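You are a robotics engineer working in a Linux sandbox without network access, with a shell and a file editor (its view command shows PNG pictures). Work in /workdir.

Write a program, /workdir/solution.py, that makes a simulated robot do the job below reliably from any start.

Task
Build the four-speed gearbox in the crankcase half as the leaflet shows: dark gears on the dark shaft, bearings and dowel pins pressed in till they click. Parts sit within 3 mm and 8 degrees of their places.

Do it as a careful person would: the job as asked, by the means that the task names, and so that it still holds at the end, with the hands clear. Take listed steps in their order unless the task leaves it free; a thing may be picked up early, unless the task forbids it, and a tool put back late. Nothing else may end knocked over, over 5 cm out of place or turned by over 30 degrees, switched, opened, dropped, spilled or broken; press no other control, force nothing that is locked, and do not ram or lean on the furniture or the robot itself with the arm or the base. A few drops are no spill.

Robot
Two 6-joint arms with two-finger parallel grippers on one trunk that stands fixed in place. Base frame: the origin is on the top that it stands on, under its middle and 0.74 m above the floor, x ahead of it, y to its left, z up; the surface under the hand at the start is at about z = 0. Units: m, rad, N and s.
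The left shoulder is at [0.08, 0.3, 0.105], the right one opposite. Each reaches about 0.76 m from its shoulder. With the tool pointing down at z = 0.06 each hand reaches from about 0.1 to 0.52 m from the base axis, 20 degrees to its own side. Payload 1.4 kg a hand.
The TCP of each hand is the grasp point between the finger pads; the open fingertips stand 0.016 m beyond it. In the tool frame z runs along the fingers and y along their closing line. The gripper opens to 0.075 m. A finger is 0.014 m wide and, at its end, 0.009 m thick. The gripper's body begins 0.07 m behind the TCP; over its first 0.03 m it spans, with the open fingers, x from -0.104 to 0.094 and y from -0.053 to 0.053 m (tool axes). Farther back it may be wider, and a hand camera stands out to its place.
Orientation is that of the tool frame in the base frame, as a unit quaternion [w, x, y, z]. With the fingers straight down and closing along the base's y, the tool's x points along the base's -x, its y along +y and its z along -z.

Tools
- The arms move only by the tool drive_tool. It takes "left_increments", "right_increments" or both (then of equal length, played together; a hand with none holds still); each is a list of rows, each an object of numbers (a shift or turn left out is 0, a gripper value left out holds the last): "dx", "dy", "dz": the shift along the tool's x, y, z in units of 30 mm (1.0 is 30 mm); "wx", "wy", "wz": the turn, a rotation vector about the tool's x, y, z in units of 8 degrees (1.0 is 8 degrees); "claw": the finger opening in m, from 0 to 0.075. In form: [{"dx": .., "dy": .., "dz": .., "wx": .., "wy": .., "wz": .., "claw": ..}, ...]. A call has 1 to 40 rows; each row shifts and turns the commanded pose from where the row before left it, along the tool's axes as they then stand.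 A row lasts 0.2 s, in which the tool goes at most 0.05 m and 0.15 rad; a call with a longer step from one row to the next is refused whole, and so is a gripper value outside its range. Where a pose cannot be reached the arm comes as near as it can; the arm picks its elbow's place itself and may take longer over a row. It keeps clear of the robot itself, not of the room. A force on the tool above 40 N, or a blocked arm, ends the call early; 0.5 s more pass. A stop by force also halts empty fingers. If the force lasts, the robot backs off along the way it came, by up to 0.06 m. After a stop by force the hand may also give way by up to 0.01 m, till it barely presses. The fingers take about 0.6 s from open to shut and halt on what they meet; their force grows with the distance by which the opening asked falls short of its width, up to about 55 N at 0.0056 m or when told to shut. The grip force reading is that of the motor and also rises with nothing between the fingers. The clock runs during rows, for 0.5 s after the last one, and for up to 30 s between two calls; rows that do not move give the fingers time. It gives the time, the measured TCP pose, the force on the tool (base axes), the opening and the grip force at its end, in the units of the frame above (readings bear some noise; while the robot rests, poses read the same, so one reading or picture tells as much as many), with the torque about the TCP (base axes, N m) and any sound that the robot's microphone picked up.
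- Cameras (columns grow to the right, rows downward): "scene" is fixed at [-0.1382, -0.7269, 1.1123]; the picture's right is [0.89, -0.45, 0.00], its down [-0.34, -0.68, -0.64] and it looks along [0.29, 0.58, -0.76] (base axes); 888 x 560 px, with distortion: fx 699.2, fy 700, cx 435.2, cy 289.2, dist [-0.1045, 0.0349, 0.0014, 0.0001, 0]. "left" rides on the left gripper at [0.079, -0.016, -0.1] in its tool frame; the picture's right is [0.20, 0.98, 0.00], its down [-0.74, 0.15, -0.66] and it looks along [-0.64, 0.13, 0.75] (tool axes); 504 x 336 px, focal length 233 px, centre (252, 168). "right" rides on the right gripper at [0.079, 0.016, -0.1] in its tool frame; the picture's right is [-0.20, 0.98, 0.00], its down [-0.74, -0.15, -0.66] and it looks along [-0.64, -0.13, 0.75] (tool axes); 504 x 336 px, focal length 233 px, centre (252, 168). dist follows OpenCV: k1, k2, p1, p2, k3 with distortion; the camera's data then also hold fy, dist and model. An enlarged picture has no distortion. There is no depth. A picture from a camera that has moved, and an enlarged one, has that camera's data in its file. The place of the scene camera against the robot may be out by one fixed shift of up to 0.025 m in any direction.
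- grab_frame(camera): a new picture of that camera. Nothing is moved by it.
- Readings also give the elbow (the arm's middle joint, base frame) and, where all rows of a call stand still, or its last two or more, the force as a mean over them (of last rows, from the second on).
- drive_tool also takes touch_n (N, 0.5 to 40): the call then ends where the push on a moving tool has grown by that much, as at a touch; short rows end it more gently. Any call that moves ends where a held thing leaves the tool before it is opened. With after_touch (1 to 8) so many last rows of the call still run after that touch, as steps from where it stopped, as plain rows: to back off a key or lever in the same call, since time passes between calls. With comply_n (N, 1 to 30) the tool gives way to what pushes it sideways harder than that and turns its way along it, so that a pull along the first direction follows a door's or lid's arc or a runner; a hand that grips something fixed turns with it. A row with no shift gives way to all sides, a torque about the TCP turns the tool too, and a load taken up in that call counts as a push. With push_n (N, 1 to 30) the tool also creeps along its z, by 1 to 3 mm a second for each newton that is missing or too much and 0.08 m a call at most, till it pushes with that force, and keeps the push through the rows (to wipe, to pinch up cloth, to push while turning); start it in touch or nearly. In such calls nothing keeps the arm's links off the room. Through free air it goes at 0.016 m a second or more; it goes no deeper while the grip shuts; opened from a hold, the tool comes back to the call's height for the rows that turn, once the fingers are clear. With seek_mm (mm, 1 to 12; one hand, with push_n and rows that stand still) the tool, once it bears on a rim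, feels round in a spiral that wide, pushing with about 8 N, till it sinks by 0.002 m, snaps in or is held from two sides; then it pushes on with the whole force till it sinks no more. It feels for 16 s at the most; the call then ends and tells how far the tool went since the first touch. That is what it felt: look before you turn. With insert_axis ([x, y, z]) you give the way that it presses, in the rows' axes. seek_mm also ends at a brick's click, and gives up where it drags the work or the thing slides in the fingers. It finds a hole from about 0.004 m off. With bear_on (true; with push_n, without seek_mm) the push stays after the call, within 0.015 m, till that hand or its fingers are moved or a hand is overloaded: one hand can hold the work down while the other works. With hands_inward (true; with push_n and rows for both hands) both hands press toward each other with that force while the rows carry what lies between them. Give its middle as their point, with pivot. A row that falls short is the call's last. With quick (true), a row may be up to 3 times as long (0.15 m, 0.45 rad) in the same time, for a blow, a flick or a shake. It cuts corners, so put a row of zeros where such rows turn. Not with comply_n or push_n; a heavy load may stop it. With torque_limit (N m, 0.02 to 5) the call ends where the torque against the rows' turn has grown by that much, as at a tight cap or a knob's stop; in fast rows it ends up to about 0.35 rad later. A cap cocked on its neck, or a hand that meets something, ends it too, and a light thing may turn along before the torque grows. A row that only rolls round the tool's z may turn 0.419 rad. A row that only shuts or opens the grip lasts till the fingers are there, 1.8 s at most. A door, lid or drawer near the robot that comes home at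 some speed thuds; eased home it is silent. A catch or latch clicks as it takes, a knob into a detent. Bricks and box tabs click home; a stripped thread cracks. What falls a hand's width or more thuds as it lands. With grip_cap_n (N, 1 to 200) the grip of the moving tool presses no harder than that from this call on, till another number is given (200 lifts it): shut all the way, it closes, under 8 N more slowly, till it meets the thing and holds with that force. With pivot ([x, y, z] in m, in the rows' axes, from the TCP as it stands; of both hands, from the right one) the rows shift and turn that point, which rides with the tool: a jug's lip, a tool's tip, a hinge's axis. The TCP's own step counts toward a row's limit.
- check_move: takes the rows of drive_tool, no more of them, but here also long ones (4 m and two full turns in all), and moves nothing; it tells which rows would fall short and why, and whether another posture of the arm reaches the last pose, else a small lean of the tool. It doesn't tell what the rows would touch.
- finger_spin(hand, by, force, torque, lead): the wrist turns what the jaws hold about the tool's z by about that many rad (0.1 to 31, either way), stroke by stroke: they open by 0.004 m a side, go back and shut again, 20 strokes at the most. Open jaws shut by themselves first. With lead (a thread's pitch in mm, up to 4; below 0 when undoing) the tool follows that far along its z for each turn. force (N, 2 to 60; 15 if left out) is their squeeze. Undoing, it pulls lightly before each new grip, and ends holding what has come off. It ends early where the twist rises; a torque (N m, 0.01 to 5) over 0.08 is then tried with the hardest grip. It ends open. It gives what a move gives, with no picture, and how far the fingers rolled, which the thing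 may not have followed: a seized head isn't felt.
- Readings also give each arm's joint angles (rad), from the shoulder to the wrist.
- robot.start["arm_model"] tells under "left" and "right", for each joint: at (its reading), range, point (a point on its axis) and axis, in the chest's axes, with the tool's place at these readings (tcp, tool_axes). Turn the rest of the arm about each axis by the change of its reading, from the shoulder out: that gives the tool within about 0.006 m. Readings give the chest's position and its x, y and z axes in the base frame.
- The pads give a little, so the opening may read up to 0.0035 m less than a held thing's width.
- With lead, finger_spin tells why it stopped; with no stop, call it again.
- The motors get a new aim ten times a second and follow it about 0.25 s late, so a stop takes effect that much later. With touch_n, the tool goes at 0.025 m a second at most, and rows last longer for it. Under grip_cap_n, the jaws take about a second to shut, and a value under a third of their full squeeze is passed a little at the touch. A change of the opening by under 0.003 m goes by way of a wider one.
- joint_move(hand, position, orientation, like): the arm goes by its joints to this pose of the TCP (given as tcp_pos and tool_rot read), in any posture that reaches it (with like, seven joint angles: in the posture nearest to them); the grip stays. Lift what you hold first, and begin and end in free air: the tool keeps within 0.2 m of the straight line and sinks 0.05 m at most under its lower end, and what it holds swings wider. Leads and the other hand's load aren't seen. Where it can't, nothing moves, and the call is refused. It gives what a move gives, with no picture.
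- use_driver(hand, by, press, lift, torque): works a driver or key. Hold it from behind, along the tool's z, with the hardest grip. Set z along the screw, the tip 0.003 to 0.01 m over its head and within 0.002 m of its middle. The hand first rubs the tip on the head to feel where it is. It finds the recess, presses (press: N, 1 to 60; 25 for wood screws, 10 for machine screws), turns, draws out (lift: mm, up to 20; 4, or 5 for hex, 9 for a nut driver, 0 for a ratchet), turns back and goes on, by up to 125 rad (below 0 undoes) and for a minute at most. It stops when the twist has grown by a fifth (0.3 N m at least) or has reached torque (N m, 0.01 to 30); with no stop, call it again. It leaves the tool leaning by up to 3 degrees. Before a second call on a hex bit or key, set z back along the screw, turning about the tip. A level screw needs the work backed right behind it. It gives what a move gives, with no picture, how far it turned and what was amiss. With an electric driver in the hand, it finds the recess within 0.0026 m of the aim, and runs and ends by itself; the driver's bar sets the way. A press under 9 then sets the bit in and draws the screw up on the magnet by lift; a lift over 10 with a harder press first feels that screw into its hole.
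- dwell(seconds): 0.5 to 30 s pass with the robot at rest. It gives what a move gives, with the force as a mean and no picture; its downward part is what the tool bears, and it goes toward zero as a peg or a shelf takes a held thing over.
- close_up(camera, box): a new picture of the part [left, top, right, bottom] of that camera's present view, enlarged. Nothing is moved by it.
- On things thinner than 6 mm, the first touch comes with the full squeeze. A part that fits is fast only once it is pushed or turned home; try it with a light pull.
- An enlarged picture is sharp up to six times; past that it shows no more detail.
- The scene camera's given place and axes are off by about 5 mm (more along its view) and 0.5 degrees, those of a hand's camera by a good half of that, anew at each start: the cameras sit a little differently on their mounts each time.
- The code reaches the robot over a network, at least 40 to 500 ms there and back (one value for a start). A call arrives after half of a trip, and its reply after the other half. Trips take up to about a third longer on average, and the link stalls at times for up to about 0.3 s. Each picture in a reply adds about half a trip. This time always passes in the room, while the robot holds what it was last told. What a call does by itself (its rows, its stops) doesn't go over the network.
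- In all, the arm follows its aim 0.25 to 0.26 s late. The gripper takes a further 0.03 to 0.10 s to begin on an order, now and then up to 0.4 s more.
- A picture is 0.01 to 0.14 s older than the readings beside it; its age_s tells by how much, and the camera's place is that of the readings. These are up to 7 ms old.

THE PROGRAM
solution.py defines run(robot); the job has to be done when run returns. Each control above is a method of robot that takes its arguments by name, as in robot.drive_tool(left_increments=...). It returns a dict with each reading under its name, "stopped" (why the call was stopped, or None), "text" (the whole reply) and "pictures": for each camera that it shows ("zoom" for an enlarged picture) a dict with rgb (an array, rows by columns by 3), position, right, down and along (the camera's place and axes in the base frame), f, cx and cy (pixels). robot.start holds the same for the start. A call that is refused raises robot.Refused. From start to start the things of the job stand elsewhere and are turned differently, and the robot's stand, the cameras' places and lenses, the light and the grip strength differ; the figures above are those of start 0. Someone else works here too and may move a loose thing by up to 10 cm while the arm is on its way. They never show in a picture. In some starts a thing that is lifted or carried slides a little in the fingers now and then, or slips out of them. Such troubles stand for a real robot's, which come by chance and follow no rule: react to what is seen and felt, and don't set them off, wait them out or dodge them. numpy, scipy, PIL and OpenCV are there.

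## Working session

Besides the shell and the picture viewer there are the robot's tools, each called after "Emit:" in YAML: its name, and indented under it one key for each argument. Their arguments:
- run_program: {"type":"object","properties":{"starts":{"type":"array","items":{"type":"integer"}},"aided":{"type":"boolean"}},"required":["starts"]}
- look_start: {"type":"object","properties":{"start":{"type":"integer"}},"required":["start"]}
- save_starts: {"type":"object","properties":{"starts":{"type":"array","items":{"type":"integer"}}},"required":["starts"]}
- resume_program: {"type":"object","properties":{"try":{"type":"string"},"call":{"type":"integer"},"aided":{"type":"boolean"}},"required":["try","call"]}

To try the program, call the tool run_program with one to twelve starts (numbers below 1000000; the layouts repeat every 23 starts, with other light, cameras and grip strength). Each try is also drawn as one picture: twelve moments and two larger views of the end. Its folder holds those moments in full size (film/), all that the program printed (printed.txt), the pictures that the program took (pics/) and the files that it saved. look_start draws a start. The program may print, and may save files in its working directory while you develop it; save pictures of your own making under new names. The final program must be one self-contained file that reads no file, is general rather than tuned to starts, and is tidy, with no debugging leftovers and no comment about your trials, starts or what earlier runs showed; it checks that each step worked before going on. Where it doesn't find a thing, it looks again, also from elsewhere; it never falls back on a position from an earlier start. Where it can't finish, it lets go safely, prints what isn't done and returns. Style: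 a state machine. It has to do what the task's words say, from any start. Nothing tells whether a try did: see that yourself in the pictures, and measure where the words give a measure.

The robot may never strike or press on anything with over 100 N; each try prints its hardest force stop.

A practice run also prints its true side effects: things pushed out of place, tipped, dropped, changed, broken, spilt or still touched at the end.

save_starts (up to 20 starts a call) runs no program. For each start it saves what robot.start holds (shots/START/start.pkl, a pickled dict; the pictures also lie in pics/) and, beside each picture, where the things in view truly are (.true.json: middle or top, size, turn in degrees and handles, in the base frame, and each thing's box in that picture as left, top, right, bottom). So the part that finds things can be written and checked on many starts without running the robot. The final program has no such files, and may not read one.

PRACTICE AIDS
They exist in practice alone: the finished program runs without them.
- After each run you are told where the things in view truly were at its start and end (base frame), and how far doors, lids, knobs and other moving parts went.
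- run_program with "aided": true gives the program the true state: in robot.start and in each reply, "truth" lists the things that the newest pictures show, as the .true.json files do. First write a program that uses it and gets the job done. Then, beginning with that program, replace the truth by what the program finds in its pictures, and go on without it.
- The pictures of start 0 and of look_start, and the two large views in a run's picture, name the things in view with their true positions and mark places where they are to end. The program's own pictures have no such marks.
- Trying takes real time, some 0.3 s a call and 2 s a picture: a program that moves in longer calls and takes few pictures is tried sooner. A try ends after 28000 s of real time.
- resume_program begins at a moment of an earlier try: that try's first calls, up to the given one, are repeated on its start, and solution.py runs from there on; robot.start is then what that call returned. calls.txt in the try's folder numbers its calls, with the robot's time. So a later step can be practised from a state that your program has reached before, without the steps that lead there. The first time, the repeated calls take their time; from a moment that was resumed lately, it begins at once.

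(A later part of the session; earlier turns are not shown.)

```bash
cd /workdir && cat src/f_planner.py src/g_choice.py
```

```text
# ---------------------------------------------------------------- room to move

def column(frame, top, radius=0.0, half=(0.0, 0.0), slope=0.0):
    """An obstacle that rises from the bench: a rounded box in plan, whose top may slope along its x."""
    return [*frame[:2, 3], heading(frame[:2, 0]), *half, radius, top, slope]


def gaps(columns, balls):
    """How far each ball (x, y, z, radius) is beside and above each column."""
    x, y, yaw, half_u, half_v, radius, top, slope = columns.T.astype(np.float32)
    balls = balls.astype(np.float32)[..., None]
    dx, dy = balls[..., 0, :] - x, balls[..., 1, :] - y
    u, v = dx * np.cos(yaw) + dy * np.sin(yaw), dy * np.cos(yaw) - dx * np.sin(yaw)
    beside = np.hypot(np.maximum(np.abs(u) - half_u, 0), np.maximum(np.abs(v) - half_v, 0)) - radius
    above = balls[..., 2, :] - top - slope * np.clip(u, -half_u, half_u)
    return beside - balls[..., 3, :], above - balls[..., 3, :]


def clearances(columns, beside, above):
    """The distance from each column to the nearest ball."""
    above = above / np.hypot(1, columns[:, 7]).astype(np.float32)
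    return np.where(above > 0, np.hypot(np.maximum(beside, 0), above), np.maximum(beside, above)).min(-2)


def hand_balls(side, opening):
    """Balls that cover the fingers, the gripper's body and its camera, in the tool frame."""
    half, balls = opening / 2 / MM, []
    heights, backs, thicknesses = np.array(Fingers.SECTIONS[::-1]).T
    for z in (TIP / MM, 9, 2, -5, -12, -20, -28, -36, -45, -53):
        back, thick = np.interp(z, heights, backs) - 1, max(np.interp(z, heights, thicknesses), 7)
        balls += [(x, sign * (half + y), z, 0) for x in np.linspace(back, 5, int((5 - back) / 11) + 2)
                  for y in (0, thick) for sign in (-1, 1)]
    wide = max(49, half + 21)
    balls += [(x, y, -66, 5) for x in np.linspace(-99, 5, 11) for y in np.linspace(-wide, wide, 11)]
    balls += [(x, y, -85, 10) for x in (-94, -47, 0) for y in (-43, 0, 43)]
    balls += [(-44, 0, z, 32) for z in (-110, -140)] + [(-44, 0, -175, 45), (79, -16 * side, -111, 17)]
    balls += [(x, -x * side / 5, -117, 6) for x in (0, 15, 30, 45, 58)]
    return np.array(balls) * MM


def part_balls(shape, frame):
    balls = []
    for radius, low, high in shape.drums:
        if high - low > 3 * radius:
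            balls += [(0, 0, z, radius) for z in np.linspace(low + radius, high - radius, 6)]
        else:
            balls += [(*point, 0) for z in (low, high) for point in circle(radius, z, np.inf)[0]]
    return moved_balls(frame, np.array(balls))


def moved_balls(frames, balls):
    centres = apply(frames, balls[:, :3])
    return np.concatenate([centres, np.broadcast_to(balls[:, 3:], centres[..., :1].shape)], -1)


class Bench:
    """What is known to be on the bench."""

    def __init__(self):
        self.case = self.card = self.holder = None
        self.arms, self.loose, self.built = [], [], []

    def columns(self, without=None):
        """All obstacles, the bench itself first. The robot keeps its hands farther from itself than touching needs."""
        columns = [column(np.eye(4), 0, 5.0), column(np.eye(4), 1.0, 0.055)]
        for arm in self.arms:
            columns += [column(arm.foot, 0.2, 0.068), column(arm.foot, 0.004, half=(0.036, 0.1))]
        if self.case is None:
            return np.array(columns)
        x, y, half_x, half_y, top = np.array(Case.BOARD) * MM
        columns.append(column(self.case @ pose([x, y, 0]), top, half=(half_x, half_y)))
        for start, end in zip(CASE.outline * MM, np.roll(CASE.outline, 1, 0) * MM):
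            wall = self.case @ pose([*(start + end) / 2, 0]) @ about(2, heading(end - start))
            columns.append(column(wall, Case.RIM * MM, 3 * MM, (np.linalg.norm(end - start) / 2, 0)))
        for hole, (_, _, top, _, radius) in Case.HOLES.items():
            columns.append(column(self.case @ CASE.spot(hole, 0), top * MM, radius * MM))
        columns.append(column(self.card @ pose(CARD.middle), CARD.middle[2] + 0.01, 5 * MM,
                              (Card.DEPTH / 2 * MM, Card.WIDTH / 2 * MM), (Card.HIGH - Card.LOW) / Card.DEPTH))
        columns.append(column(self.card @ pose([Card.DEPTH * MM + 0.22, 0, 0]), 2.0, half=(0.2, 2.0)))
        if self.holder is not None:
            columns.append(column(self.holder, 0.015, 2 * MM, (0.11, 0.045)))
        for part in self.loose + self.built:
            if part is not without:
                for radius, low, high in part.shape.drums:
                    ends = apply(part.frame, [low * UP, high * UP])
                    run = ends[1] - ends[0]
                    columns.append(column(pose(ends.mean(0)) @ about(2, heading(run)),
                                          ends[:, 2].max() + radius * np.sin(lean(part.frame)), radius,
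                                          (np.hypot(*run[:2]) / 2, 0)))
        return np.array(columns)

    def room(self, places, without=None):
        """How far each of these places is from the nearest obstacle."""
        return gaps(self.columns(without)[1:], np.c_[places, np.zeros(len(places))])[0].min(1)

    def fixed_blockers(self):
        return [(CASE, self.case), (CARD, self.card)] + [(part.shape, part.frame) for part in self.built]

    def blockers(self, without=None):
        return [(CASE, self.case)] + [(part.shape, part.frame) for part in self.loose + self.built if part is not without]


def near(columns, points, distance):
    beside, _ = gaps(columns, np.c_[points, np.zeros(len(points))])
    return columns[beside.min(0) < distance]


def clearance(bench, frames, balls, without=None):
    """For each of these tool frames, the distance from the balls to the nearest obstacle."""
    columns = near(bench.columns(without), frames[:, :3, 3], 0.17)
    return np.array([clearances(columns, *gaps(columns, moved_balls(frame, balls))).min() for frame in frames])


# ---------------------------------------------------------------- ways through the air

def aloft(arm, frame, height, radius=1.0, pivot=np.zeros(3)):
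    """The joints that bring a point of a tool frame up to a height and in to a radius, pitched outward as needed."""
    point = apply(frame, pivot)
    outward = (point - shoulder(arm.side)) * [1, 1, 0]
    place = point - unit(outward) * max(np.linalg.norm(outward) - radius, 0) + max(height - point[2], 0) * UP
    facing = about(2, heading(outward))
    joints = arm.joints_for(pose(place) @ facing @ about(1, -np.arange(0, 80, 2) * DEG) @ facing.T @ pose(-point) @ frame)
    return joints[np.argmax(np.minimum(joint_room(joints), 0.04))]


def ascent(arm, frame, height, pivot):
    """Postures that take a point of a tool frame straight up to a height."""
    start = apply(frame, pivot)[2]
    return [aloft(arm, frame, level, pivot=pivot) for level in np.linspace(start, max(height, start), 6)[1:]]


def paced(arm, stations, strides):
    """Postures along a path, one for each row; each station has a longest stride, toward which the pace eases."""
    frames = links(arm.side, stations)[-1]
    shifts = np.linalg.norm(np.diff(frames[:, :3, 3], axis=0), axis=1)
    turns = np.linalg.norm(np.diff(frames[:, :3, :3], axis=0), axis=(1, 2)) / np.sqrt(2)
    ways = np.r_[0, np.cumsum(np.maximum(shifts, 0.31 * turns) + 1e-9)]
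    fine = np.linspace(0, ways[-1], 200)
    paces = np.minimum((strides + 0.7 * np.abs(fine[:, None] - ways)).min(1), 0.036)
    rows = np.cumsum(fine[1] / paces)
    stops = np.interp(np.linspace(0, rows[-1], int(rows[-1]) + 2)[1:], rows, fine)
    return np.stack([np.interp(stops, ways, angles) for angles in stations.T], 1)


def route(arm, bench, goal, balls, pivot):
    """A path to the goal posture that takes a point of the tool up, across above all loose things and down again."""
    ends = np.array([arm.tool, arm.calibration.tool(goal)])
    points = apply(ends, pivot)
    hang = (points[:, 2] - apply(ends, balls[:, :3])[..., 2].min(1)).max()
    heights = [0.135 + hang, 0.165 + hang, 0.2 + hang]
    if np.linalg.norm((points[1] - points[0])[:2]) < 0.05:
        heights.insert(0, points[:, 2].max())
    best, best_slack = None, -np.inf
    for height, radius in [(height, radius) for height in heights for radius in (1.0, 0.33)]:
        up, down = (ascent(arm, frame, height, pivot) for frame in ends)
        corners = [up[-1], *(aloft(arm, frame, height, radius, pivot) for frame in ends), down[-1]]
        across = [np.linspace(start, end, count, endpoint=False)[1:]
                  for start, end, count in zip(corners, corners[1:], (5, 20, 5))]
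        stations = np.vstack([arm.joints, *up, across[0], corners[1], across[1], corners[2], across[2], *down[::-1], goal])
        if np.isnan(stations).any():
            continue
        frames = arm.calibration.tool(stations)
        clear = clearance(bench, frames, balls)
        distances = np.linalg.norm(frames[:, None, :3, 3] - ends[:, :3, 3], axis=-1)
        slack = (clear - np.minimum((clear[[0, -1]] - 3 * MM + 0.15 * distances).min(1), 0.025)).min()
        if slack > best_slack:
            strides = np.maximum(0.6 * clear, 8 * MM)
            strides[[0, -1]] = 8 * MM
            best, best_slack = paced(arm, stations, strides), slack
        if slack >= 0:
            break
    if best is None:
        raise Interrupted("no way there")
    return best


def vantage(arm, point, height, turn=0.0):
    """A posture from which the hand camera overlooks the bench round a point, from a side given by turn."""
    outward = (point - shoulder(arm.side)) * [1, 1, 0]
    place = shoulder(arm.side) * [1, 1, 0] + unit(outward) * np.clip(np.linalg.norm(outward), 0.28, 0.53)
    return aloft(arm, pose(place) @ about(2, heading(outward) + turn) @ pose([-0.13, 0, 0]) @ DOWN, height)
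# ---------------------------------------------------------------- choosing how to handle a part

TILTS = np.array([-15, -10, -5, 0, 5, 10, 15, 20, 25, 30, 34, 38, 42]) * DEG
SPINS = np.arange(-180, 180, 12) * DEG
PICK_PLAY, RELEASE_PLAY, MARGIN = 7 * MM, 4 * MM, 2.2 * MM
LOOK_RISE, HOVER = 22 * MM, 5.5 * MM
AWKWARD, HOPELESS = 9.0, 60.0


def fingertips_at(point, tilt):
    """The tool frame that is tilted from straight down and has the lowest edge of its fingertips level with a point."""
    across = (-0.5 + 6 * np.sin(tilt)) * MM
    corner = max((TIP_BACK - across) * np.sin(tilt), (TIP_FRONT - across) * np.sin(tilt))
    return pose(point + corner * UP) @ about(1, -tilt) @ DOWN @ pose([-across, 0, -TIP])


def holds_of(part):
    """The poses in the tool frame that the part can have when it is gripped as it rests."""
    kind = part.kind
    if part.standing:
        return np.array([inverse(fingertips_at(kind.grip * UP, tilt)) for tilt in TILTS])
    point = apply(kind.lying, max(kind.grip + 2 * MM, kind.shape.height / 2) * UP)
    point[2] = max(point[2] - 9 * MM, 2.4 * MM)
    return np.array([inverse(pose(point) @ about(2, turn) @ fingertips_at(np.zeros(3), tilt)) @ kind.lying
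                     for turn in (0, np.pi) for tilt in TILTS[TILTS >= 0]])


def pressing_holds(kind):
    """The same for a part whose top the lowest edge of the fingertips touches."""
    edges = np.interp(TILTS, [-4 * DEG, 4 * DEG], [TIP_BACK, TIP_FRONT])
    return np.array([inverse(pose(kind.shape.height * UP) @ about(1, -tilt) @ DOWN @ pose([-edge, 0, -TIP]))
                     for tilt, edge in zip(TILTS, edges)])


def pick_rise(part):
    """How far above its grip the hand stops to look at a part."""
    return (part.shape.height - part.kind.grip if part.standing else 2 * part.shape.radius) + LOOK_RISE


def pick_opening(kind):
    return min(kind.width + 2 * PICK_PLAY, WIDEST)


@dataclass
class Rating:
    """For each hold and each spin of a part: its frame, the cost, and how far above that frame the hand must stop."""
    frames: np.ndarray
    cost: np.ndarray
    short: np.ndarray


def rate(hand, seat, holds, opening, rise, sights, without=None, allowed=0.0):
    """Rates the ways of holding a part at its seat; the hand must be free to rise, and should see the sights."""
    seats = seat @ about(2, SPINS if stands(seat) else np.array([0, np.pi]))
    frames = seats @ inverse(holds)[:, None]
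    joints = hand.joints_for(frames)
    room = np.minimum(joint_room(joints), joint_room(hand.joints_for(raised(frames, rise))))
    for barred in hand.barred:
        room[np.linalg.norm((frames - barred)[..., :3, :] * [1, 1, 1, 20], axis=(-1, -2)) < 0.6] = -1
    cost, short = np.full(room.shape, np.inf), np.zeros(room.shape)
    columns, balls = near(hand.bench.columns(without), seat[None, :3, 3], 0.22), hand_balls(hand.side, opening)
    blockers = [(shape, inverse(frame)) for shape, frame in hand.bench.blockers(without)
                if np.linalg.norm(frame[:2, 3] - seat[:2, 3]) < 0.15]
    for index in zip(*np.nonzero(room > 0.03)):
        beside, above = gaps(columns, moved_balls(frames[index], balls))
        stops = [max(0.0, np.where(beside < margin, MARGIN - above, 0).max()) for margin in (MARGIN, 0.0)]
        if stops[1] > allowed:
            continue
        tight = stops[0] > allowed
        short[index] = stops[int(tight)]
        crowding = np.exp(-clearances(columns, beside, above + short[index]) / (6 * MM)).sum()
        camera = raised(frames[index], rise) @ hand.mount
        bearings = apply(inverse(camera), sights)
        hidden = np.any([(np.abs(bearings[:, :2]) > bearings[:, 2:] * [1.0, 0.68]).any(1)] + [
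            shape.hides(apply(back, sights), apply(back, camera[:3, 3]), -MM) for shape, back in blockers], 0)
        folded = np.exp((joints[index][2] - 2.5) / 0.1)
        twisted = (joints[index][5] / 2.5) ** 2 + (joints[index][4] - np.pi / 2) ** 2
        cost[index] = (3 * crowding + 10 * tight + short[index] / (8 * MM) + 4 * hidden.mean() + folded + twisted
                       + 2 * np.exp(-room[index] / 0.06))
    return Rating(seats, cost, short)


def rate_loose(hand, part, holds, without, allowed=1.5 * MM):
    """Rates picking a part from where it rests on the bench, or setting it down there."""
    sights = apply(part.frame, circle(part.shape.drums[0][0], part.shape.height, np.inf)[0])
    return rate(hand, part.seat, holds, pick_opening(part.kind), pick_rise(part), sights, without, allowed)


def rate_step(hand, step, holds):
    """Rates putting a part into its place in the case."""
    mouth = apply(CASE.spot(step.hole, step.entry), circle(8 * MM, 0, np.inf)[0])
    sights = apply(hand.bench.case, np.vstack([mouth, CASE.rim[0][::20]]))
    allowed = 0.03 if step.threaded else step.depth - 0.5 * MM if step.pressed else 2 * MM
    return rate(hand, hand.bench.case @ step.spot, holds, KINDS[step.kind].width + 2 * RELEASE_PLAY,
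                step.depth + LOOK_RISE, sights, allowed=allowed)


@dataclass
class Plan:
    """Which hand takes which part, how the part is spun and held there, and the stop on the bench if it needs one."""
    hand: Arm
    part: Part
    spin: np.ndarray
    hold: np.ndarray
    cost: float
    stop: Part = None

    @property
    def pick(self):
        return self.part.seat @ self.spin @ inverse(self.hold)


def combine(hand, part, holds, pick, put):
    """The cheapest plan that picks and puts with one and the same hold."""
    tilts = np.arctan2(-holds[:, 0, 2], -holds[:, 2, 2])
    costs = pick.cost.min(1) + put.cost.min(1) + part.standing * ((tilts - 8 * DEG) / (18 * DEG)) ** 2
    best = np.argmin(costs)
    return Plan(hand, part, inverse(part.seat) @ pick.frames[np.argmin(pick.cost[best])], holds[best], costs[best])


def stops_for(bench, part):
    """The part as it could be set down on free places between the arms; a lying one also turned in steps."""
    case = bench.case[:3, 3]
    places = grid((0.18, case[1] - 0.35), (0.44, case[1] + 0.35))[::4, ::4].reshape(-1, 3)
    reach = np.array([np.linalg.norm(places - arm.foot[:3, 3], axis=1) for arm in bench.arms])
    span = part.shape.radius if part.standing else part.shape.height / 2
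    costs = reach.max(0) + (reach.min(0) < 0.19) + np.exp((span - bench.room(places, part)) / 0.02)
    stops = []
    for _ in range(3):
        place = places[np.argmin(costs)]
        costs = np.where(np.linalg.norm(places - place, axis=1) < 0.05, np.inf, costs)
        stops.append(Part(part.name, pose(place), part.evidence))
        if not part.standing:
            stops += [Part(part.name, pose(place) @ turn @ part.kind.lying, part.evidence)
                      for turn in about(2, np.arange(0, 360, 30) * DEG)]
    return stops


def drop_allowed(part):
    """From how high a part may be let go on the bench."""
    return 0.025 if part.standing and not part.kind.tall else 2.5 * MM


def plan_step(bench, step, parts, current):
    """The best way to bring one of these parts to its place, if need be by way of a stop on the bench."""
    puts = {}

    def direct(hand, part, without):
        holds = holds_of(part)
        if (hand, part.standing) not in puts:
            puts[hand, part.standing] = rate_step(hand, step, holds)
        return combine(hand, part, holds, rate_loose(hand, part, holds, without), puts[hand, part.standing])
    plans = [direct(hand, part, part) for hand in bench.arms for part in parts]
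    for part in parts if min(plan.cost for plan in plans) > AWKWARD else []:
        holds = holds_of(part)
        picks = {hand: rate_loose(hand, part, holds, part) for hand in bench.arms}
        for stop in stops_for(bench, part):
            onward = min(direct(hand, stop, part).cost for hand in bench.arms)
            for hand, pick in picks.items():
                plan = combine(hand, part, holds, pick, rate_loose(hand, stop, holds, part, drop_allowed(stop)))
                plan.cost, plan.stop = 0.6 * plan.cost + onward + 3, stop
                plans.append(plan)
    return min(plans, key=lambda plan: plan.cost + 0.5 * (plan.hand is not current))
```

```bash
cd /workdir && cat src/h_search.py src/i_hand.py
```

```text
# ---------------------------------------------------------------- finding parts

GRID = 4 * MM
LEAST_EVIDENCE = {name: 12 if name == "dowel pin" else 35 for name in KINDS}
STANDING_SPREAD = [3 * MM, 3 * MM, 4 * MM, 0.6 * DEG, 0.6 * DEG, 1]
LYING_SPREAD = [4 * MM, 6 * MM, 8 * MM, 8 * DEG, 1 * DEG, 1]


def tint_marks(view, kind, frame):
    """The points of a part at which the view should show a tint, in the part's frame, and that tint."""
    if not stands(frame):
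        return np.outer([0.2, 0.4, 0.6, 0.8], kind.shape.height * UP), TINTS[kind.flank]
    hidden = kind.shape.hides(kind.marks, apply(inverse(frame), view.eye), -0.3 * MM)
    return kind.marks if kind.tall or hidden.all() else kind.marks[~hidden], TINTS[kind.tint]


def tint_scores(view, kind, stance, places):
    """For parts in a stance at these places: is the kind's tint at its marks, and not beside its outline?"""
    shape, axis, feet = kind.shape, stance[:3, 2], places + stance[:3, 3]
    aside = unit(np.cross(feet - view.eye, axis))[:, None]
    away = np.cross(axis, aside)
    drums = shape.drums[:3] if kind.tall else shape.drums[-1:]
    beside = [(side * (radius + 5 * MM), 0, height) for radius, low, high in drums
              for height in np.arange(high - 2 * MM, low, -25 * MM) for side in (-1, 1)]
    if stands(stance):
        beside += [(0, drums[0][0] + 6 * MM, shape.height), (0, -shape.radius - 6 * MM, 0)]
    else:
        beside += [(0, 0, shape.height + 9 * MM), (0, 0, -9 * MM)]
    beside = np.array(beside)
    outside = feet[:, None] + beside[:, :1] * aside + beside[:, 1:2] * away + beside[:, 2:] * axis
    marks, tint = tint_marks(view, kind, pose(places.mean(0)) @ stance)
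    return view.tinted(places[:, None] + apply(stance, marks), tint).mean(1) * (1 - view.tinted(outside, tint).mean(1))


def outline_evidence(shape, fit):
    return max(fit.quality - 0.45, 0) * fit.count * shape.spacing / MM


def weigh(view, kind, fit):
    """The evidence that a fit gives for a kind of part: outline explained, given that the tint agrees."""
    whole = len(kind.shape.edges(apply(inverse(fit.frame), view.eye))[0])
    marks, tint = tint_marks(view, kind, fit.frame)
    marks = apply(fit.frame, marks)
    marks = marks[view.sees(marks)]
    if fit.count < 0.55 * whole or not len(marks) or view.tinted(marks[None], tint).mean() < 0.25:
        return 0.0
    return outline_evidence(kind.shape, fit)


def slewed(part, angles):
    """The part's frame, turned on the bench about its middle."""
    return list(pose(part.place) @ about(2, np.array(angles)) @ pose(-part.place) @ part.frame)


def examine(view, part):
    """The part as the view shows it near where it is supposed to rest."""
    if part.standing:
        fit = locate(view, part.shape, part.frame, STANDING_SPREAD, 8 * MM, 2, level=True)
    else:
        fit = locate(view, part.shape, part.frame, LYING_SPREAD, 12 * MM, 3, True, slewed(part, np.arange(-8, 9, 2) * DEG))
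    origin = view.on_plane(view.project(fit.frame[:3, 3]), part.frame[2, 3])
    brightness = np.median(sample(view.rgb, view.project(apply(fit.frame, part.kind.marks))[None]))
    return Part(part.name, part.resting(pose(origin, fit.frame[:3, :3])), weigh(view, part.kind, fit), float(brightness))


def rivals(part, names):
    """What else a part might be: one that lies the other way round, or a ring or gear of much the same size."""
    if part.kind.tall:
        return [] if part.standing else [Part(part.name, *slewed(part, [np.pi]))]
    return [Part(name, part.frame) for name in names if name != part.name and part.standing
            and not KINDS[name].tall and abs(KINDS[name].shape.radius - part.shape.radius) < 5 * MM]


def suspects(view, region, name, stances):
    """Where in a region (a grid of places on the bench) the tints suggest a part in one of these stances."""
    kind, shown = KINDS[name], view.contains(view.project(region + 0.02 * UP), -10)
    if not shown.any():
        return []
    scores = np.zeros((len(stances), *shown.shape), np.float32)
    for layer, stance in zip(scores, stances):
        layer[shown] = np.concatenate([tint_scores(view, kind, stance, places)
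                                       for places in np.array_split(region[shown], min(4, shown.sum()))])
        layer[:] = 0.5 * layer + 0.5 * cv2.blur(layer, (3, 3))
    best = scores.max(0)
    peaks = np.argwhere((best >= cv2.dilate(best, np.ones((7, 7)))) & (best > 0.2))
    parts = [Part(name, pose(region[i, j]) @ stances[scores[:, i, j].argmax()], best[i, j]) for i, j in peaks]
    return [part for part in distinct(parts, 0.3) if view.sees(apply(part.frame, [0.8 * part.shape.height * UP]))[0]][:8]


def detect(view, region, names, known, fallen=False):
    """The parts of these kinds that a view shows in a region; a find may turn out to be of another known kind."""
    finds = []
    for name in names:
        stances = [[pose(HOLDER_FOOT * UP * (name in IN_HOLDER))]]
        if fallen:
            stances.append(about(2, np.arange(0, 360, 12) * DEG) @ KINDS[name].lying)
        finds += [examine(view, part) for choices in stances for part in suspects(view, region, name, choices)]
    finds = [find for find in finds if find.evidence > 0.5 * LEAST_EVIDENCE[find.name]]
    finds += [examine(view, rival) for find in distinct(finds) for rival in rivals(find, known)]
    return distinct([find for find in finds if find.evidence > LEAST_EVIDENCE[find.name]])


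def distinct(parts, share=1.0):
    """Of parts that claim the same place, the one with the most evidence; share scales the room that each takes."""
    kept = []
    for part in sorted(parts, key=lambda part: -part.evidence):
        if all(np.linalg.norm(part.place - other.place) > share * (part.shape.radius + other.shape.radius)
               for other in kept):
            kept.append(part)
    return kept


def paired(shafts):
    """The two shafts that stand side by side in their holder, the darker one as the main shaft."""
    pairs = [(a, b) for a in shafts for b in shafts
             if a.brightness < b.brightness and abs(np.linalg.norm(a.place - b.place) - HOLDER_PITCH) < 7 * MM]
    pair = max(pairs, key=lambda pair: pair[0].evidence * pair[1].evidence, default=())
    return [Part(name, shaft.frame, shaft.evidence, shaft.brightness) for name, shaft in zip(IN_HOLDER, pair)]


def grid(low, high):
    """Places on the bench between two corners."""
    return np.stack(np.meshgrid(np.arange(low[0], high[0], GRID), np.arange(low[1], high[1], GRID), [0.0]), -1)[:, :, 0]


def box(frame, radius, height):
    return apply(frame, [(x, y, z) for x in (-radius, radius) for y in (-radius, radius) for z in (0, height)])


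def beam(start, end, radius):
    length = np.linalg.norm(end - start) / MM
    return Turned([(0, length), (radius, length), (radius, 0)], spacing=1e3), pose(start, swing(UP, unit(end - start)))


class Lookout:
    """The scene camera. The bench frame is its frame, levelled by the case."""
    CASE_SPREAD = [0.02, 0.02, 0.02, 1 * DEG, 1 * DEG, 0.1]
    CARD_SPREAD = [0.02, 0.02, 3 * MM, 0.6 * DEG, 1 * DEG, 2 * DEG]

    def __init__(self, robot, bench):
        self.robot, self.bench = robot, bench
        self.whole = View(robot.start["pictures"]["scene"])

    def look(self, points=None):
        view = take_picture(self.robot, "scene", self.whole, points)
        view.pose = self.whole.pose
        view.blockers = [beam(np.zeros(3), UP, 30)]
        for arm in self.bench.arms:
            frames = links(arm.side, arm.joints)
            chain = [shoulder(arm.side) * [1, 1, 0]] + [frame[:3, 3] for frame in frames]
            view.blockers += [beam(start, end, 48) for start, end in zip(chain, chain[1:])]
        return view

    def find_case(self):
        """Finds the case and levels the camera by it; tells whether it was seen."""
        view = self.look()
        anchors = [pose([x, y, 0]) @ about(2, yaw * DEG) for x in (0.28, 0.44) for y in np.arange(-0.56, 0.5, 0.16)
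                   for yaw in range(-24, 25, 6)]
        anchors = [frame for frame in anchors if view.contains(view.project(frame[:3, 3]))]
        hits = sorted((hit for frame in anchors for hit in slide(view, CASE, frame, 0.09, 2, level=True)),
                      key=lambda hit: -hit[0])
        fits = [refine([view], CASE, frame, self.CASE_SPREAD, 2) for _, frame in hits[:10]]
        if not fits:
            return False
        frame = max(fits, key=lambda fit: (fit.quality - 0.45) * fit.count).frame
        fit = refine([self.look(box(frame @ pose(CASE.middle), 0.1, 0))], CASE, frame, self.CASE_SPREAD, 6)
        if fit.quality < 0.55 or fit.count < 300:
            return False
        self.bench.case = upright(raised(fit.frame, -fit.frame[2, 3]))
        self.whole.pose = self.bench.case @ inverse(fit.frame) @ self.whole.pose
        return True

    def find_card(self):
        """Finds the leaflet's card behind the case; tells whether it was seen."""
        view = self.look()
        starts = [pose(self.bench.case[:3, 3] + [x, y, 0]) for x in (0.15, 0.185, 0.22) for y in np.linspace(-0.06, 0.06, 5)]
        hits = sorted((hit for frame in starts for hit in slide(view, CARD, frame, 0.025, 3, level=True)),
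                      key=lambda hit: -hit[0])
        fits = [refine([view], CARD, frame, self.CARD_SPREAD, reach) for _, frame in hits[:10] for reach in (4, 8)]
        fit = max(fits, key=lambda fit: fit.quality, default=Fit(starts[0]))
        self.bench.card = upright(raised(fit.frame, -fit.frame[2, 3]))
        return fit.quality > 0.6

    def tiles(self):
        """Enlarged views that cover the bench round the case, each with its middle."""
        for middle in (np.array([x, self.bench.case[1, 3] + y, 0]) for x in (0.22, 0.52) for y in (-0.32, 0, 0.32)):
            if self.whole.contains(self.whole.project(box(pose(middle), 0.1, 0))).any():
                view = self.look(box(pose(middle), 0.165, 0.03))
                view.blockers += self.bench.fixed_blockers()
                yield view, middle
# ---------------------------------------------------------------- a hand at work

class Unseen(Interrupted):
    """A thing is not seen where it should be."""


class Hand(Arm):
    """An arm that knows the bench: it finds its way there, measures things with its camera and may hold a part."""
    CASE_SPREAD = [0.02, 0.02, 0.02, 4 * DEG, 4 * DEG, 6 * DEG]

    def __init__(self, robot, name, bench):
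        self.bench, self.barred = bench, []
        self.part = self.carried = None
        super().__init__(robot, name)

    @property
    def hold(self):
        return squared(self.carried, LEFT)

    @property
    def holding(self):
        return self.part is not None and self.opening > 4 * MM

    def send(self, rows):
        super().send(rows)
        if self.part is not None and not self.holding:
            raise Interrupted("the part has slipped out")

    def take(self, part):
        self.part, self.carried, self.load = part, inverse(self.tool) @ part.frame, part.kind.weight

    def part_with(self):
        """Counts the part as no longer held, and gives it with the pose that it had in the fingers."""
        part, part.frame = self.part, self.tool @ self.carried
        self.part, self.carried, self.load = None, None, 0.0
        return part

    def let_go(self, rise):
        """Opens the fingers a little and lifts them off what they held."""
        self.ease()
        self.grip(self.opening + 2 * RELEASE_PLAY + 2 * MM)
        self.rise(rise)

    def rise(self, way, opening=None):
        """Takes the fingertips straight up."""
        stations = [self.joints, *ascent(self, self.tool, apply(self.tool, TIP * UP)[2] + way, TIP * UP)]
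        if np.isnan(stations).any():
            raise Interrupted("out of reach")
        self.follow(paced(self, np.array(stations), np.full(len(stations), 5 * MM)), opening)

    def balls(self, opening=None):
        balls = hand_balls(self.side, max(self.opening, opening or 0))
        return balls if self.part is None else np.vstack([balls, part_balls(self.part.shape, self.carried)])

    def travel(self, joints, opening=None):
        pivot = TIP * UP if self.part is None else self.carried[:3, 3]
        self.follow(route(self, self.bench, joints, self.balls(opening), pivot), opening, rest=2)

    def overlook(self, point, turn=0.0):
        """Goes where the camera overlooks the bench round a point."""
        near_case = np.linalg.norm((point - self.bench.case[:3, 3])[:2]) < 0.25
        self.travel(vantage(self, point, 0.18 if near_case else 0.15, turn), WIDEST)

    def view(self, points, without=None):
        view = self.look(points)
        view.blockers += self.bench.blockers(without)
        if self.part is not None and without is not self.part:
            view.blockers.append((self.part.shape, self.tool @ self.carried))
        return view

    def sight_case(self, radius=0.012):
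        """Corrects the calibration by a look at the case; tells whether it was seen."""
        case = self.bench.case
        view = self.view(box(case @ pose(CASE.middle), 0.08 + radius, 0))
        view.blockers = [blocker for blocker in view.blockers if blocker[0] is not CASE]
        fit = locate(view, CASE, case, self.CASE_SPREAD, radius)
        if fit.quality < 0.7:
            wider = locate(view, CASE, case, self.CASE_SPREAD, 1.5 * radius, 6,
                           starts=variants(view, CASE, case, 4 * DEG, 0.05))
            fit = max(fit, wider, key=lambda fit: fit.quality)
        if fit.quality < 0.56 or fit.count < 100:
            return False
        self.learn(view, fit, case, [0.2 * MM] * 3 + [0.1 * DEG] * 3)
        return True

    def sight_loose(self, part, first):
        """Looks at a part on the bench and corrects its place and the calibration; gives the view if it is seen."""
        radius, spread = (0.025, [6 * MM] * 3 + [2 * DEG] * 2) if first else (7 * MM, [1.5 * MM] * 3 + [0.7 * DEG] * 2)
        view = self.view(box(part.frame, part.shape.radius + radius, part.shape.height), part)
        starts = slewed(part, np.arange(-6, 7, 2) * DEG) if first and not part.standing else None
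        fit = locate(view, part.shape, part.frame, [*spread, 1], radius, starts=starts)
        if fit.quality < 0.5 or fit.count < 25:
            return None
        expected = part.resting(fit.frame)
        unmoved = first and part.standing and np.linalg.norm((expected - part.frame)[:2, 3]) < 0.015
        sway = 10 if not part.standing else 2 * DEG if part.frame[2, 3] > 0 else 0.4 * DEG
        expected[:2, 3] = part.frame[:2, 3]
        self.learn(view, fit, expected, [3 * MM if unmoved else 1] * 2 + [0.5 * MM, sway, sway, 10])
        part.frame, part.evidence = part.resting(fit.frame), outline_evidence(part.shape, fit)
        return view

    def sight_held(self, points=()):
        """Measures how the part sits in the fingers, in which it may have slid; gives the view."""
        part = self.part
        view = self.view([*box(self.tool @ self.carried, part.shape.radius + 8 * MM, part.shape.height), *points], part)
        frame = self.tool @ self.carried
        fit = locate(view, part.shape, frame, [3 * MM] * 3 + [4 * DEG] * 2 + [1], 8 * MM)
        if fit.quality < 0.62:
            swung = self.tool @ pose(TIP * UP) @ about(1, np.arange(-24, 25, 6) * DEG) @ pose(-TIP * UP) @ self.carried
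            wider = locate(view, part.shape, frame, [8 * MM] * 3 + [12 * DEG] * 2 + [1], 15 * MM, 5, starts=list(swung))
            fit = wider if wider.quality > fit.quality + 0.08 else fit
        if fit.quality < 0.48 or fit.count < 25:
            raise Unseen("the part in the fingers")
        self.carried = inverse(self.tool) @ fit.frame
        view.blockers.append((part.shape, fit.frame))
        return view

    def sight_built(self, part, reach):
        """The pose of a part in the case, which may sit up to reach above its place; None if it is not seen."""
        view = self.view(box(part.frame, part.shape.radius + 8 * MM, part.shape.height + reach), part)
        starts = list(raised(part.frame, np.arange(0, reach + MM, 8 * MM)))
        fit = locate(view, part.shape, part.frame, [2 * MM, 2 * MM, 6 * MM + reach / 4, 3 * DEG, 3 * DEG, 1], 7 * MM,
                     starts=starts)
        if fit.quality < 0.45 or fit.count < 25:
            return None
        if part.shape.height > 0.05 and fit.frame[2, 3] < part.frame[2, 3] + 3 * MM:
            measure_lean(view, part)
            return part.frame
        return fit.frame


def measure_lean(view, part):
    """Measures how a tall part leans whose foot sits in the case."""
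    blockers = view.blockers
    view.blockers = [blocker for blocker in blockers if blocker[1] is not part.frame]
    foot, top = part.frame[:3, 3], part.shape.height * UP

    def pinned(frame):
        return pose(foot, swing(frame[:3, 2], unit(apply(frame, top) - foot)) @ frame[:3, :3])
    spread = [0.3 * MM, 0.3 * MM, 0.7 * MM, 3 * DEG, 3 * DEG, 1]
    fits = [refine([view], part.shape, pinned(frame), spread, 4, part.frame)
            for _, frame in slide(view, part.shape, part.frame, 6 * MM, 3)]
    view.blockers = blockers
    fit = max(fits, key=lambda fit: fit.quality, default=Fit(part.frame))
    if fit.quality > 0.5 and fit.count >= 25:
        part.frame = pinned(fit.frame)
```

```bash
cd /workdir && cat src/j_job.py
```

```text
# ---------------------------------------------------------------- the job

class State(Enum):
    SURVEY = auto()
    SEARCH = auto()
    CHOOSE = auto()
    APPROACH = auto()
    GRASP = auto()
    CARRY = auto()
    ALIGN = auto()
    ENTER = auto()
    INSERT = auto()
    RELEASE = auto()
    PRESS = auto()
    CHECK = auto()
    SET_DOWN = auto()
    INSPECT = auto()
    STRAIGHTEN = auto()
    RECOVER = auto()
    RETIRE = auto()
    DONE = auto()


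class Job:
    """The state machine: each state is a method that returns the next state."""
    SWINGS = [-1.7, -0.6, 0.4]
    TAPS = [radius * MM * np.array([np.cos(2.4 * tap), np.sin(2.4 * tap), 0])
            for tap, radius in enumerate([0, 0, 1.2, 1.4, 1.6, 1.8, 2.0, 2.3, 2.6, 2.9, 3.2, 3.5])]
    PATIENCE = 14

    def __init__(self, robot):
        self.robot, self.bench = robot, Bench()
        self.hands = self.bench.arms = [Hand(robot, name, self.bench) for name in ("left", "right")]
        self.lookout = Lookout(robot, self.bench)
        self.steps, self.placed, self.refuted, self.faults = leaflet_steps(), [], [], []
        self.hand = self.plan = self.goal = self.clue = self.unseen = self.askew = self.broken_off = None
        self.tries = self.taps = self.setbacks = self.presses = 0
        self.short, self.sure = 0.0, False

    def run(self):
        state = State.SURVEY
        while state is not State.DONE:
            try:
                state = getattr(self, state.name.lower())()
            except (Interrupted, self.robot.Refused):
                self.tries += 1
                self.broken_off = self.broken_off if state is State.RECOVER else state
                state = State.RECOVER if self.tries < 2 * self.PATIENCE else State.DONE
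        for fault in [f"{step.kind} ({step.hole}) is not in place" for step in self.steps] + self.faults:
            print(f"Not done: {fault}.")

    @property
    def step(self):
        return self.steps[0]

    # ---- the two arms

    def park(self, inward=-0.6):
        """Folds both arms up high, swung inward by an angle."""
        joints = np.array([inward, -0.3, 1.1, 1.5, np.pi / 2, 0])
        for hand in sorted(self.hands, key=lambda hand: hand is not self.hand):
            if np.abs(hand.joints - joints).max() > 0.1:
                self.hand = hand
                hand.travel(joints)
        self.hand = None

    def use(self, hand):
        """Makes this the working hand; on its first use it takes its bearings from the case."""
        if hand is not self.hand:
            if self.hand is not None:
                self.park()
            self.hand = hand
        if hand.calibration.learnt_at is None:
            hand.overlook(apply(self.bench.case, CASE.middle))
            hand.find_fingers()
            hand.sight_case(0.05)
            hand.sight_case()

    # ---- finding things

    def wanted(self):
        return [step.kind for step in self.steps]

    def missing(self):
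        found = [part.name for part in self.bench.loose]
        return [name for name in KINDS if found.count(name) < self.wanted().count(name)]

    def doubted(self, find):
        """Whether closer looks have twice refuted such a find."""
        return sum(find.name == part.name and np.linalg.norm(find.place - part.place) < 0.01 for part in self.refuted) > 1

    def take_stock(self, finds):
        """Adds finds to the loose parts, keeping as many of each kind as are still wanted."""
        bench, finds = self.bench, [find for find in finds if not self.doubted(find)]
        if all(name in self.missing() for name in IN_HOLDER):
            pair = paired([find for find in finds if find.in_holder])
            finds = [find for find in finds if not find.in_holder] + pair
            if pair:
                along = about(2, heading(pair[1].place - pair[0].place))
                bench.holder = pose(pair[0].place) @ along @ pose([0.082, -0.012, 0])
        finds = [find for find in finds if not any(
            part.in_holder and np.linalg.norm(find.place - part.place) < 0.02 for part in bench.loose)]
        parts = distinct(bench.loose + finds)
        bench.loose = [part for name in KINDS
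                       for part in [part for part in parts if part.name == name][:self.wanted().count(name)]]

    def hand_tiles(self, middle, turn=0.0):
        """The view from the nearer hand over a place, with that place."""
        self.use(min(self.hands, key=lambda hand: np.linalg.norm(middle - hand.foot[:3, 3]) - 0.12 * (hand is self.hand)))
        self.hand.overlook(middle, turn)
        view = self.hand.look(box(pose(middle), 0.12, 0.05))
        view.blockers += self.bench.fixed_blockers()
        yield view, middle

    def rounds(self):
        """Ever wider rounds of views: where a part was lost, from the scene camera, and from the hands."""
        if self.clue is not None:
            for turn in (0, 0.9, -0.9):
                yield self.hand_tiles(self.clue, turn)
        for inward in self.SWINGS[:2]:
            self.park(inward)
            yield self.lookout.tiles()
        middles = [np.array([x, self.bench.case[1, 3] + y, 0]) for x in (0.17, 0.35, 0.53)
                   for y in (-0.36, -0.18, 0, 0.18, 0.36)]
        while middles:
            gains = [np.sum(np.linalg.norm(self.unseen - middle, axis=1) < 0.11) for middle in middles]
            yield self.hand_tiles(middles.pop(int(np.argmax(gains))))

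    def survey(self):
        """Finds the case and the card, with the arms swung out of the scene camera's way."""
        for inward in self.SWINGS:
            self.park(inward)
            if self.lookout.find_case() and (self.lookout.find_card() or inward == self.SWINGS[-1]):
                return State.SEARCH
        return State.RETIRE if self.bench.card is None else State.SEARCH

    def search(self):
        """Looks for the parts that are still wanted and not yet known."""
        case = self.bench.case[:3, 3]
        places = grid((0.1, case[1] - 0.45), (0.62, case[1] + 0.42))[::5, ::5].reshape(-1, 3)
        self.unseen = places[self.bench.room(places) > 0.01]
        for views in self.rounds():
            finds = []
            for view, middle in views:
                region, missing = grid(middle - 0.18, middle + 0.18), self.missing()
                finds += detect(view, region, missing, set(self.wanted()), fallen=self.clue is not None)
                self.unseen = self.unseen[~(view.sees(self.unseen) & view.sees(self.unseen + 0.02 * UP))]
            self.take_stock(finds)
            if not self.missing():
                break
        self.clue = None
        return State.CHOOSE if self.candidates() else State.RETIRE

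    def candidates(self):
        return [part for part in self.bench.loose if part.name == self.step.kind]

    # ---- fetching a part

    def choose(self):
        """Picks the part, the hand and the hold for the next step."""
        if not self.steps:
            return State.INSPECT
        self.tries += 1
        if self.tries > self.PATIENCE:
            return State.RETIRE
        if not self.candidates():
            return State.SEARCH
        self.plan = plan_step(self.bench, self.step, self.candidates(), self.hand)
        if self.plan.cost > HOPELESS:
            return State.CHOOSE if self.unbar() else State.RETIRE
        self.use(self.plan.hand)
        return State.APPROACH

    def unbar(self):
        """Forgets which tool poses have failed; tells whether there were any."""
        barred = any(hand.barred for hand in self.hands)
        for hand in self.hands:
            hand.barred = []
        return barred

    def approach(self):
        """Goes above the part and makes sure that it is there and of the right kind."""
        hand, part = self.hand, self.plan.part
        hand.anchor()
        hand.travel(hand.joints_for(raised(self.plan.pick, pick_rise(part))), pick_opening(part.kind))
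        before = Part(part.name, part.frame, part.evidence)
        view = hand.sight_loose(part, first=True)
        others = [] if view is None else [examine(view, rival) for rival in rivals(part, set(self.wanted()))]
        others = [other for other in others if other.evidence > 1.1 * part.evidence]
        if view is None or others:
            self.bench.loose = [other for other in self.bench.loose
                                if other is not part and not (part.in_holder and other.in_holder)]
            self.refuted.append(before)
            self.take_stock(others)
            self.clue = before.place
            return State.SEARCH if self.missing() else State.CHOOSE
        if np.linalg.norm(part.place - before.place) > 0.015:
            return State.CHOOSE
        if not hand.reaches(self.plan.pick):
            raise Interrupted("the robot would be in its own way")
        return State.GRASP

    def grasp(self):
        """Brings the fingers round the part, grips it and lifts it."""
        hand, plan, part = self.hand, self.plan, self.plan.part
        tips, rise = TIP * UP, pick_rise(part) - 0.014
        hand.line(raised(plan.pick, rise))
        hand.centre(tips, apply(raised(plan.pick, rise), tips), 0, (1.5 * MM, 4 * MM))
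        hand.line(raised(plan.pick, 4 * MM), stride=0.007)
        if hand.sight_loose(part, first=False) is None:
            raise Unseen("the part between the fingers")
        hand.centre(tips, apply(plan.pick, tips), 0, (1 * MM, 0.8 * MM))
        hand.grip(0)
        if not -4.5 * MM < hand.opening - part.kind.width < (4.5 if part.shape.teeth else 1.5) * MM:
            raise Interrupted("the grip is not the part's width")
        self.bench.loose.remove(part)
        self.goal, self.taps, self.setbacks = None, 0, 0
        hand.take(part)
        hand.rise(LOOK_RISE)
        hand.sight_held()
        return State.CARRY if plan.stop is None else State.SET_DOWN

    def set_down(self):
        """Puts the held part on a free place on the bench, to be gripped anew."""
        hand, part = self.hand, self.hand.part
        options = []
        for stop in [self.plan.stop or part, *stops_for(self.bench, part)]:
            rating = rate_loose(hand, stop, hand.hold[None], part, 0.1)
            costs = rating.cost[0] + 30 * (rating.short[0] > drop_allowed(stop)) + 5 * (stop is not self.plan.stop)
            options += zip(costs, rating.frames, rating.short[0])
        _, self.goal, short = min(options, key=lambda option: option[0])
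        hand.travel(hand.joints_for(self.tool_at(short + LOOK_RISE)))
        with suppress(Unseen):
            hand.sight_held()
        hand.line(self.tool_at(short + 4 * MM), stride=6 * MM)
        hand.line(self.tool_at(short - 3 * MM), stride=2 * MM, free=False)
        part.frame = Part(part.name, self.goal).resting(hand.part_with().frame)
        self.bench.loose.append(part)
        hand.let_go(pick_rise(part))
        return State.CHOOSE

    # ---- building it in

    def tool_at(self, height, centre=None):
        """The tool frame that has the held part this high above its goal, and over another centre if one is given."""
        frame = raised(self.goal, height)
        if centre is not None:
            frame[:2, 3] = centre[:2]
        return frame @ inverse(self.hand.hold)

    def height(self):
        """How far the held part's foot is above its goal."""
        return (self.hand.tool @ self.hand.carried - self.goal)[2, 3]

    def shaft(self, hole):
        return next(part for part in self.bench.built if part.name == hole + " shaft")

    def mouth(self):
        """The middle of the hole's rim or of the shaft's end."""
        if self.step.threaded:
            shaft = self.shaft(self.step.hole)
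            return apply(shaft.frame, shaft.shape.height * UP)
        return apply(self.goal, self.step.depth * UP)

    def lookout_frame(self):
        """Where the hand stops above the mouth: aside, so as to see a shaft's end or to keep off tall neighbours."""
        hand, frame = self.hand, self.tool_at(self.step.depth + LOOK_RISE)
        if self.step.threaded:
            away = unit((self.mouth() - (frame @ hand.mount)[:3, 3]) * [1, 1, 0])
            shifts = np.outer([1, 0.5, 0], away * (hand.part.shape.radius - 8 * MM))
        else:
            shifts = np.vstack([np.zeros(3), circle(0.01, 0, np.inf)[0]])
        frames = np.array([pose(shift) @ frame for shift in shifts])
        clear = np.minimum(clearance(self.bench, frames, hand.balls()), 8 * MM if self.step.threaded else 0.02)
        return frames[np.argmax(clear + np.minimum(joint_room(hand.joints_for(frames)), 0.02))]

    def carry(self):
        """Takes the part above its place, and measures the case, the hold and the shaft anew."""
        hand, step, hold = self.hand, self.step, self.hand.hold
        rating = rate_step(hand, step, hold[None])
        turning = 0 if self.goal is None else np.linalg.norm(rating.frames - self.goal, axis=(1, 2))
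        spin = np.argmin(rating.cost[0] + 2 * turning)
        if rating.cost[0, spin] > HOPELESS:
            return State.SET_DOWN
        self.goal, self.short = rating.frames[spin], rating.short[0, spin]
        hand.travel(hand.joints_for(self.lookout_frame()))
        if not hand.sight_case():
            raise Unseen("the case")
        view = hand.sight_held(box(pose(self.mouth()), 0.012, -0.02))
        if np.linalg.norm(twist_between(hold, hand.hold) * np.repeat([1, 0.04], 3)) > 3 * MM and self.tries < self.PATIENCE:
            self.tries += 1
            return State.CARRY
        if step.threaded:
            measure_lean(view, self.shaft(step.hole))
        if np.linalg.norm((apply(hand.tool, hand.hold[:3, 3]) - self.mouth())[:2]) > 5 * MM:
            hand.line(self.tool_at(step.depth + LOOK_RISE - 5 * MM, self.mouth()))
        hand.line(self.tool_at(step.depth + HOVER, self.mouth()), stride=6 * MM)
        return State.ALIGN

    def align(self):
        """Brings the held part over the mouth; after a miss it aims a little to one side."""
        hand, target = self.hand, self.mouth() + self.TAPS[self.taps]
        hand.centre(hand.hold[:3, 3], target, HOVER, (1.5 * MM, 2.5 * MM))
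        for look in range(3):
            if not hand.sight_case():
                raise Unseen("the case")
            if look == 0 and self.taps:
                hand.sight_held()
            before = hand.tool
            hand.centre(hand.hold[:3, 3], target, HOVER, (0.6 * MM, 2.5 * MM))
            if np.linalg.norm(twist_between(before, hand.tool)[:3]) < 2 * MM:
                break
        return State.ENTER

    def enter(self):
        """Lowers the part gently and feels whether it goes in."""
        hand, step, foot, mouth = self.hand, self.step, self.hand.hold[:3, 3], self.mouth()
        entered = step.depth - np.clip(0.6 * (step.depth - self.short + MARGIN), 1.7 * MM, 2.5 * MM)
        hand.clicked = False
        hand.lower(foot, mouth[2] - 7 * MM)
        if self.height() > entered and hand.force[2] < 4:
            hand.lower(foot, mouth[2] - 9 * MM)
        if self.height() < entered:
            return State.INSERT
        hand.lower(foot, mouth[2] + HOVER)
        self.taps += 1
        if self.taps == len(self.TAPS):
            raise Interrupted("the part does not enter")
        if self.taps % 3 and not step.threaded:
            return State.ALIGN
        hand.rise(LOOK_RISE - HOVER)
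        return State.CARRY

    def insert(self):
        """Takes the part down as far as the hand can follow it."""
        hand, step = self.hand, self.step
        if step.threaded:
            hand.line(self.tool_at(step.depth - 0.016, self.mouth()), stride=4 * MM, free=False)
        if not step.pressed:
            hand.line(self.tool_at(self.short - 2 * MM * (self.short < MM)), stride=5 * MM, free=False)
        elif self.short < 2 * MM:
            hand.press()
        return State.RELEASE

    def count_as_built(self, part, sure):
        """Notes a part as in its place; sure tells that it was felt to go in and, if it is a pressed one, heard."""
        part.frame = pose(self.goal[:3, 3], upright(part.frame)[:3, :3])
        self.bench.built.append(part)
        self.sure, self.presses = sure, 0

    def release(self):
        hand, step, below = self.hand, self.step, max(self.step.depth - self.height(), 0)
        self.count_as_built(hand.part_with(), hand.clicked or not step.pressed)
        hand.let_go(below + pick_rise(self.bench.built[-1]) - 8 * MM)
        return State.CHECK if self.sure else State.PRESS

    def fingers_on(self, part, seat, holds, opening, rise, penalties):
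        """Takes the hand that is best for it above a part in the case; gives the tool frame for that part's seat."""
        sights = apply(self.bench.case, CASE.rim[0][::20])
        ratings = [rate(hand, seat, holds, opening, rise, sights, part, 3 * MM) for hand in self.hands]
        costs = np.array([rating.cost + penalties + 3 * (hand is not self.hand) for hand, rating in zip(self.hands, ratings)])
        which, hold, spin = np.unravel_index(np.argmin(costs), costs.shape)
        if not np.isfinite(costs.min()):
            raise Interrupted("there is no room for the hand")
        hand, frame = self.hands[which], ratings[which].frames[spin] @ inverse(holds[hold])
        self.use(hand)
        hand.travel(hand.joints_for(raised(frame, rise)), opening)
        if not hand.sight_case():
            hand.barred.append(frame)
            raise Unseen("the case")
        return frame

    def press(self):
        """Presses the part home with the fingertips."""
        step, part, tips = self.step, self.bench.built[-1], TIP * UP
        self.presses += 1
        opening = 0.021 if step.threaded else 0.0 if part.kind.tall else 0.012
        frame = self.fingers_on(part, self.bench.case @ step.spot, pressing_holds(part.kind), opening, step.depth + 0.012,
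                                (TILTS[:, None] / (12 * DEG)) ** 2)
        hand = self.hand
        hand.line(raised(frame, step.depth))
        hand.centre(tips, apply(frame, tips), step.depth, (1 * MM, 2.5 * MM))
        hand.clicked = False
        try:
            if step.threaded:
                hand.line(frame, stride=5 * MM, free=False)
            else:
                hand.lower(tips, apply(frame, tips)[2])
            hand.press()
        finally:
            self.sure = self.sure or hand.clicked
        hand.rise(step.depth + 5 * MM)
        hand.rise(0.02, pick_opening(part.kind))
        return State.CHECK

    def check(self):
        """Looks whether the part is home, if need be from other sides too."""
        hand, step, part = self.hand, self.step, self.bench.built[-1]
        clicked, seen = step.pressed and self.sure, None
        for turn in (None, 0.6, -0.6):
            if turn is not None:
                hand.overlook(part.place, turn)
            seen = hand.sight_built(part, step.depth) if hand.sight_case() else None
            if seen is not None or clicked:
                break
        if seen is None and not self.sure:
            self.clue = self.bench.built.pop().place
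            return State.SEARCH
        high = seen is not None and (seen - part.frame)[2, 3] > 3 * MM
        if not clicked and (high or step.pressed):
            if self.presses < 3:
                return State.PRESS
            if high:
                return State.RETIRE
            self.faults.append(f"{step.kind} ({step.hole}) sits in place but was not heard to click")
        self.placed.append((self.steps.pop(0), part))
        self.tries, self.presses = 0, 0
        self.unbar()
        return State.CHOOSE

    # ---- finishing

    def inspect(self):
        """Looks whether the two stacks, the kick shaft and the drum stand straight."""
        self.use(self.hand or self.hands[0])
        hand, offsets = self.hand, []
        hand.overlook(apply(self.bench.case, CASE.middle), 0.5 * (-1) ** (self.presses + self.tries))
        if not hand.sight_case():
            raise Unseen("the case")
        for step, part in self.placed:
            if part.name in ("bronze bush", "kick shaft", "shift drum"):
                seen, seat = hand.sight_built(part, 0), self.bench.case @ step.spot
                if seen is not None:
                    offsets.append(((apply(seen, part.shape.middle) - seat[:3, 3]) * [1, 1, 0], part, seat))
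        self.askew = max(offsets, key=lambda entry: np.linalg.norm(entry[0]), default=None)
        if self.askew is None or np.linalg.norm(self.askew[0]) < (1.6 if self.presses < 3 else 2.6) * MM:
            return State.RETIRE
        if self.presses < 6:
            return State.STRAIGHTEN
        self.faults.append(f"{self.askew[1].name} stands askew")
        return State.RETIRE

    def straighten(self):
        """Grips a leaning part across its lean, brings it upright and lets go."""
        (offset, part, seat), tips = self.askew, TIP * UP
        self.presses += 1
        across = np.cos(heading(seat[:2, 0]) + SPINS - heading(offset)) ** 2
        frame = self.fingers_on(part, seat, holds_of(part), pick_opening(part.kind), pick_rise(part),
                                6 * across + ((TILTS[:, None] - 8 * DEG) / (18 * DEG)) ** 2)
        hand = self.hand
        hand.line(raised(frame, pick_rise(part) - 0.014))
        hand.centre(tips, apply(frame, tips), pick_rise(part) - 0.014, (1.5 * MM, 4 * MM))
        hand.line(raised(frame, 2 * MM), stride=0.007)
        hand.sight_case()
        hand.centre(tips, apply(frame, tips), 2 * MM, (0.6 * MM, 1.5 * MM))
        hand.grip(0)
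        hand.centre(tips, apply(frame, tips), 2 * MM, (0.6 * MM, 5 * MM), tries=2)
        hand.grip(pick_opening(part.kind))
        hand.rise(pick_rise(part))
        return State.INSPECT

    def recover(self):
        """Frees the hand after a move was broken off, and goes on from what it still holds."""
        hand, state = self.hand, self.broken_off
        if hand is None:
            return State.SURVEY if self.bench.card is None else State.CHOOSE
        with suppress(Interrupted):
            hand.send([{}])
        if hand.part is not None and not hand.holding:
            part = hand.part_with()
            if state in (State.ALIGN, State.ENTER, State.INSERT):
                self.count_as_built(part, False)
            else:
                self.clue = part.place
        elif state in (State.APPROACH, State.GRASP) and hand.part is None:
            hand.barred.append(self.plan.pick)
        elif hand.holding and self.goal is not None:
            hand.barred.append(self.tool_at(0))
        if not hand.holding:
            hand.grip(hand.opening + 2 * RELEASE_PLAY if hand.opening > 4 * MM else 0.024)
        with suppress(Interrupted):
            hand.rise(0.03)
        hand.anchor()
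        self.taps = 0
        if hand.holding:
            self.setbacks += 1
            return State.CARRY if self.plan.stop is None and self.setbacks < 3 else State.SET_DOWN
        if state is State.RETIRE or self.tries > self.PATIENCE:
            return State.RETIRE
        if self.bench.card is None:
            return State.SURVEY
        return State.CHECK if len(self.bench.built) > len(self.placed) else State.CHOOSE

    def retire(self):
        self.park()
        return State.DONE


def run(robot):
    Job(robot).run()
```

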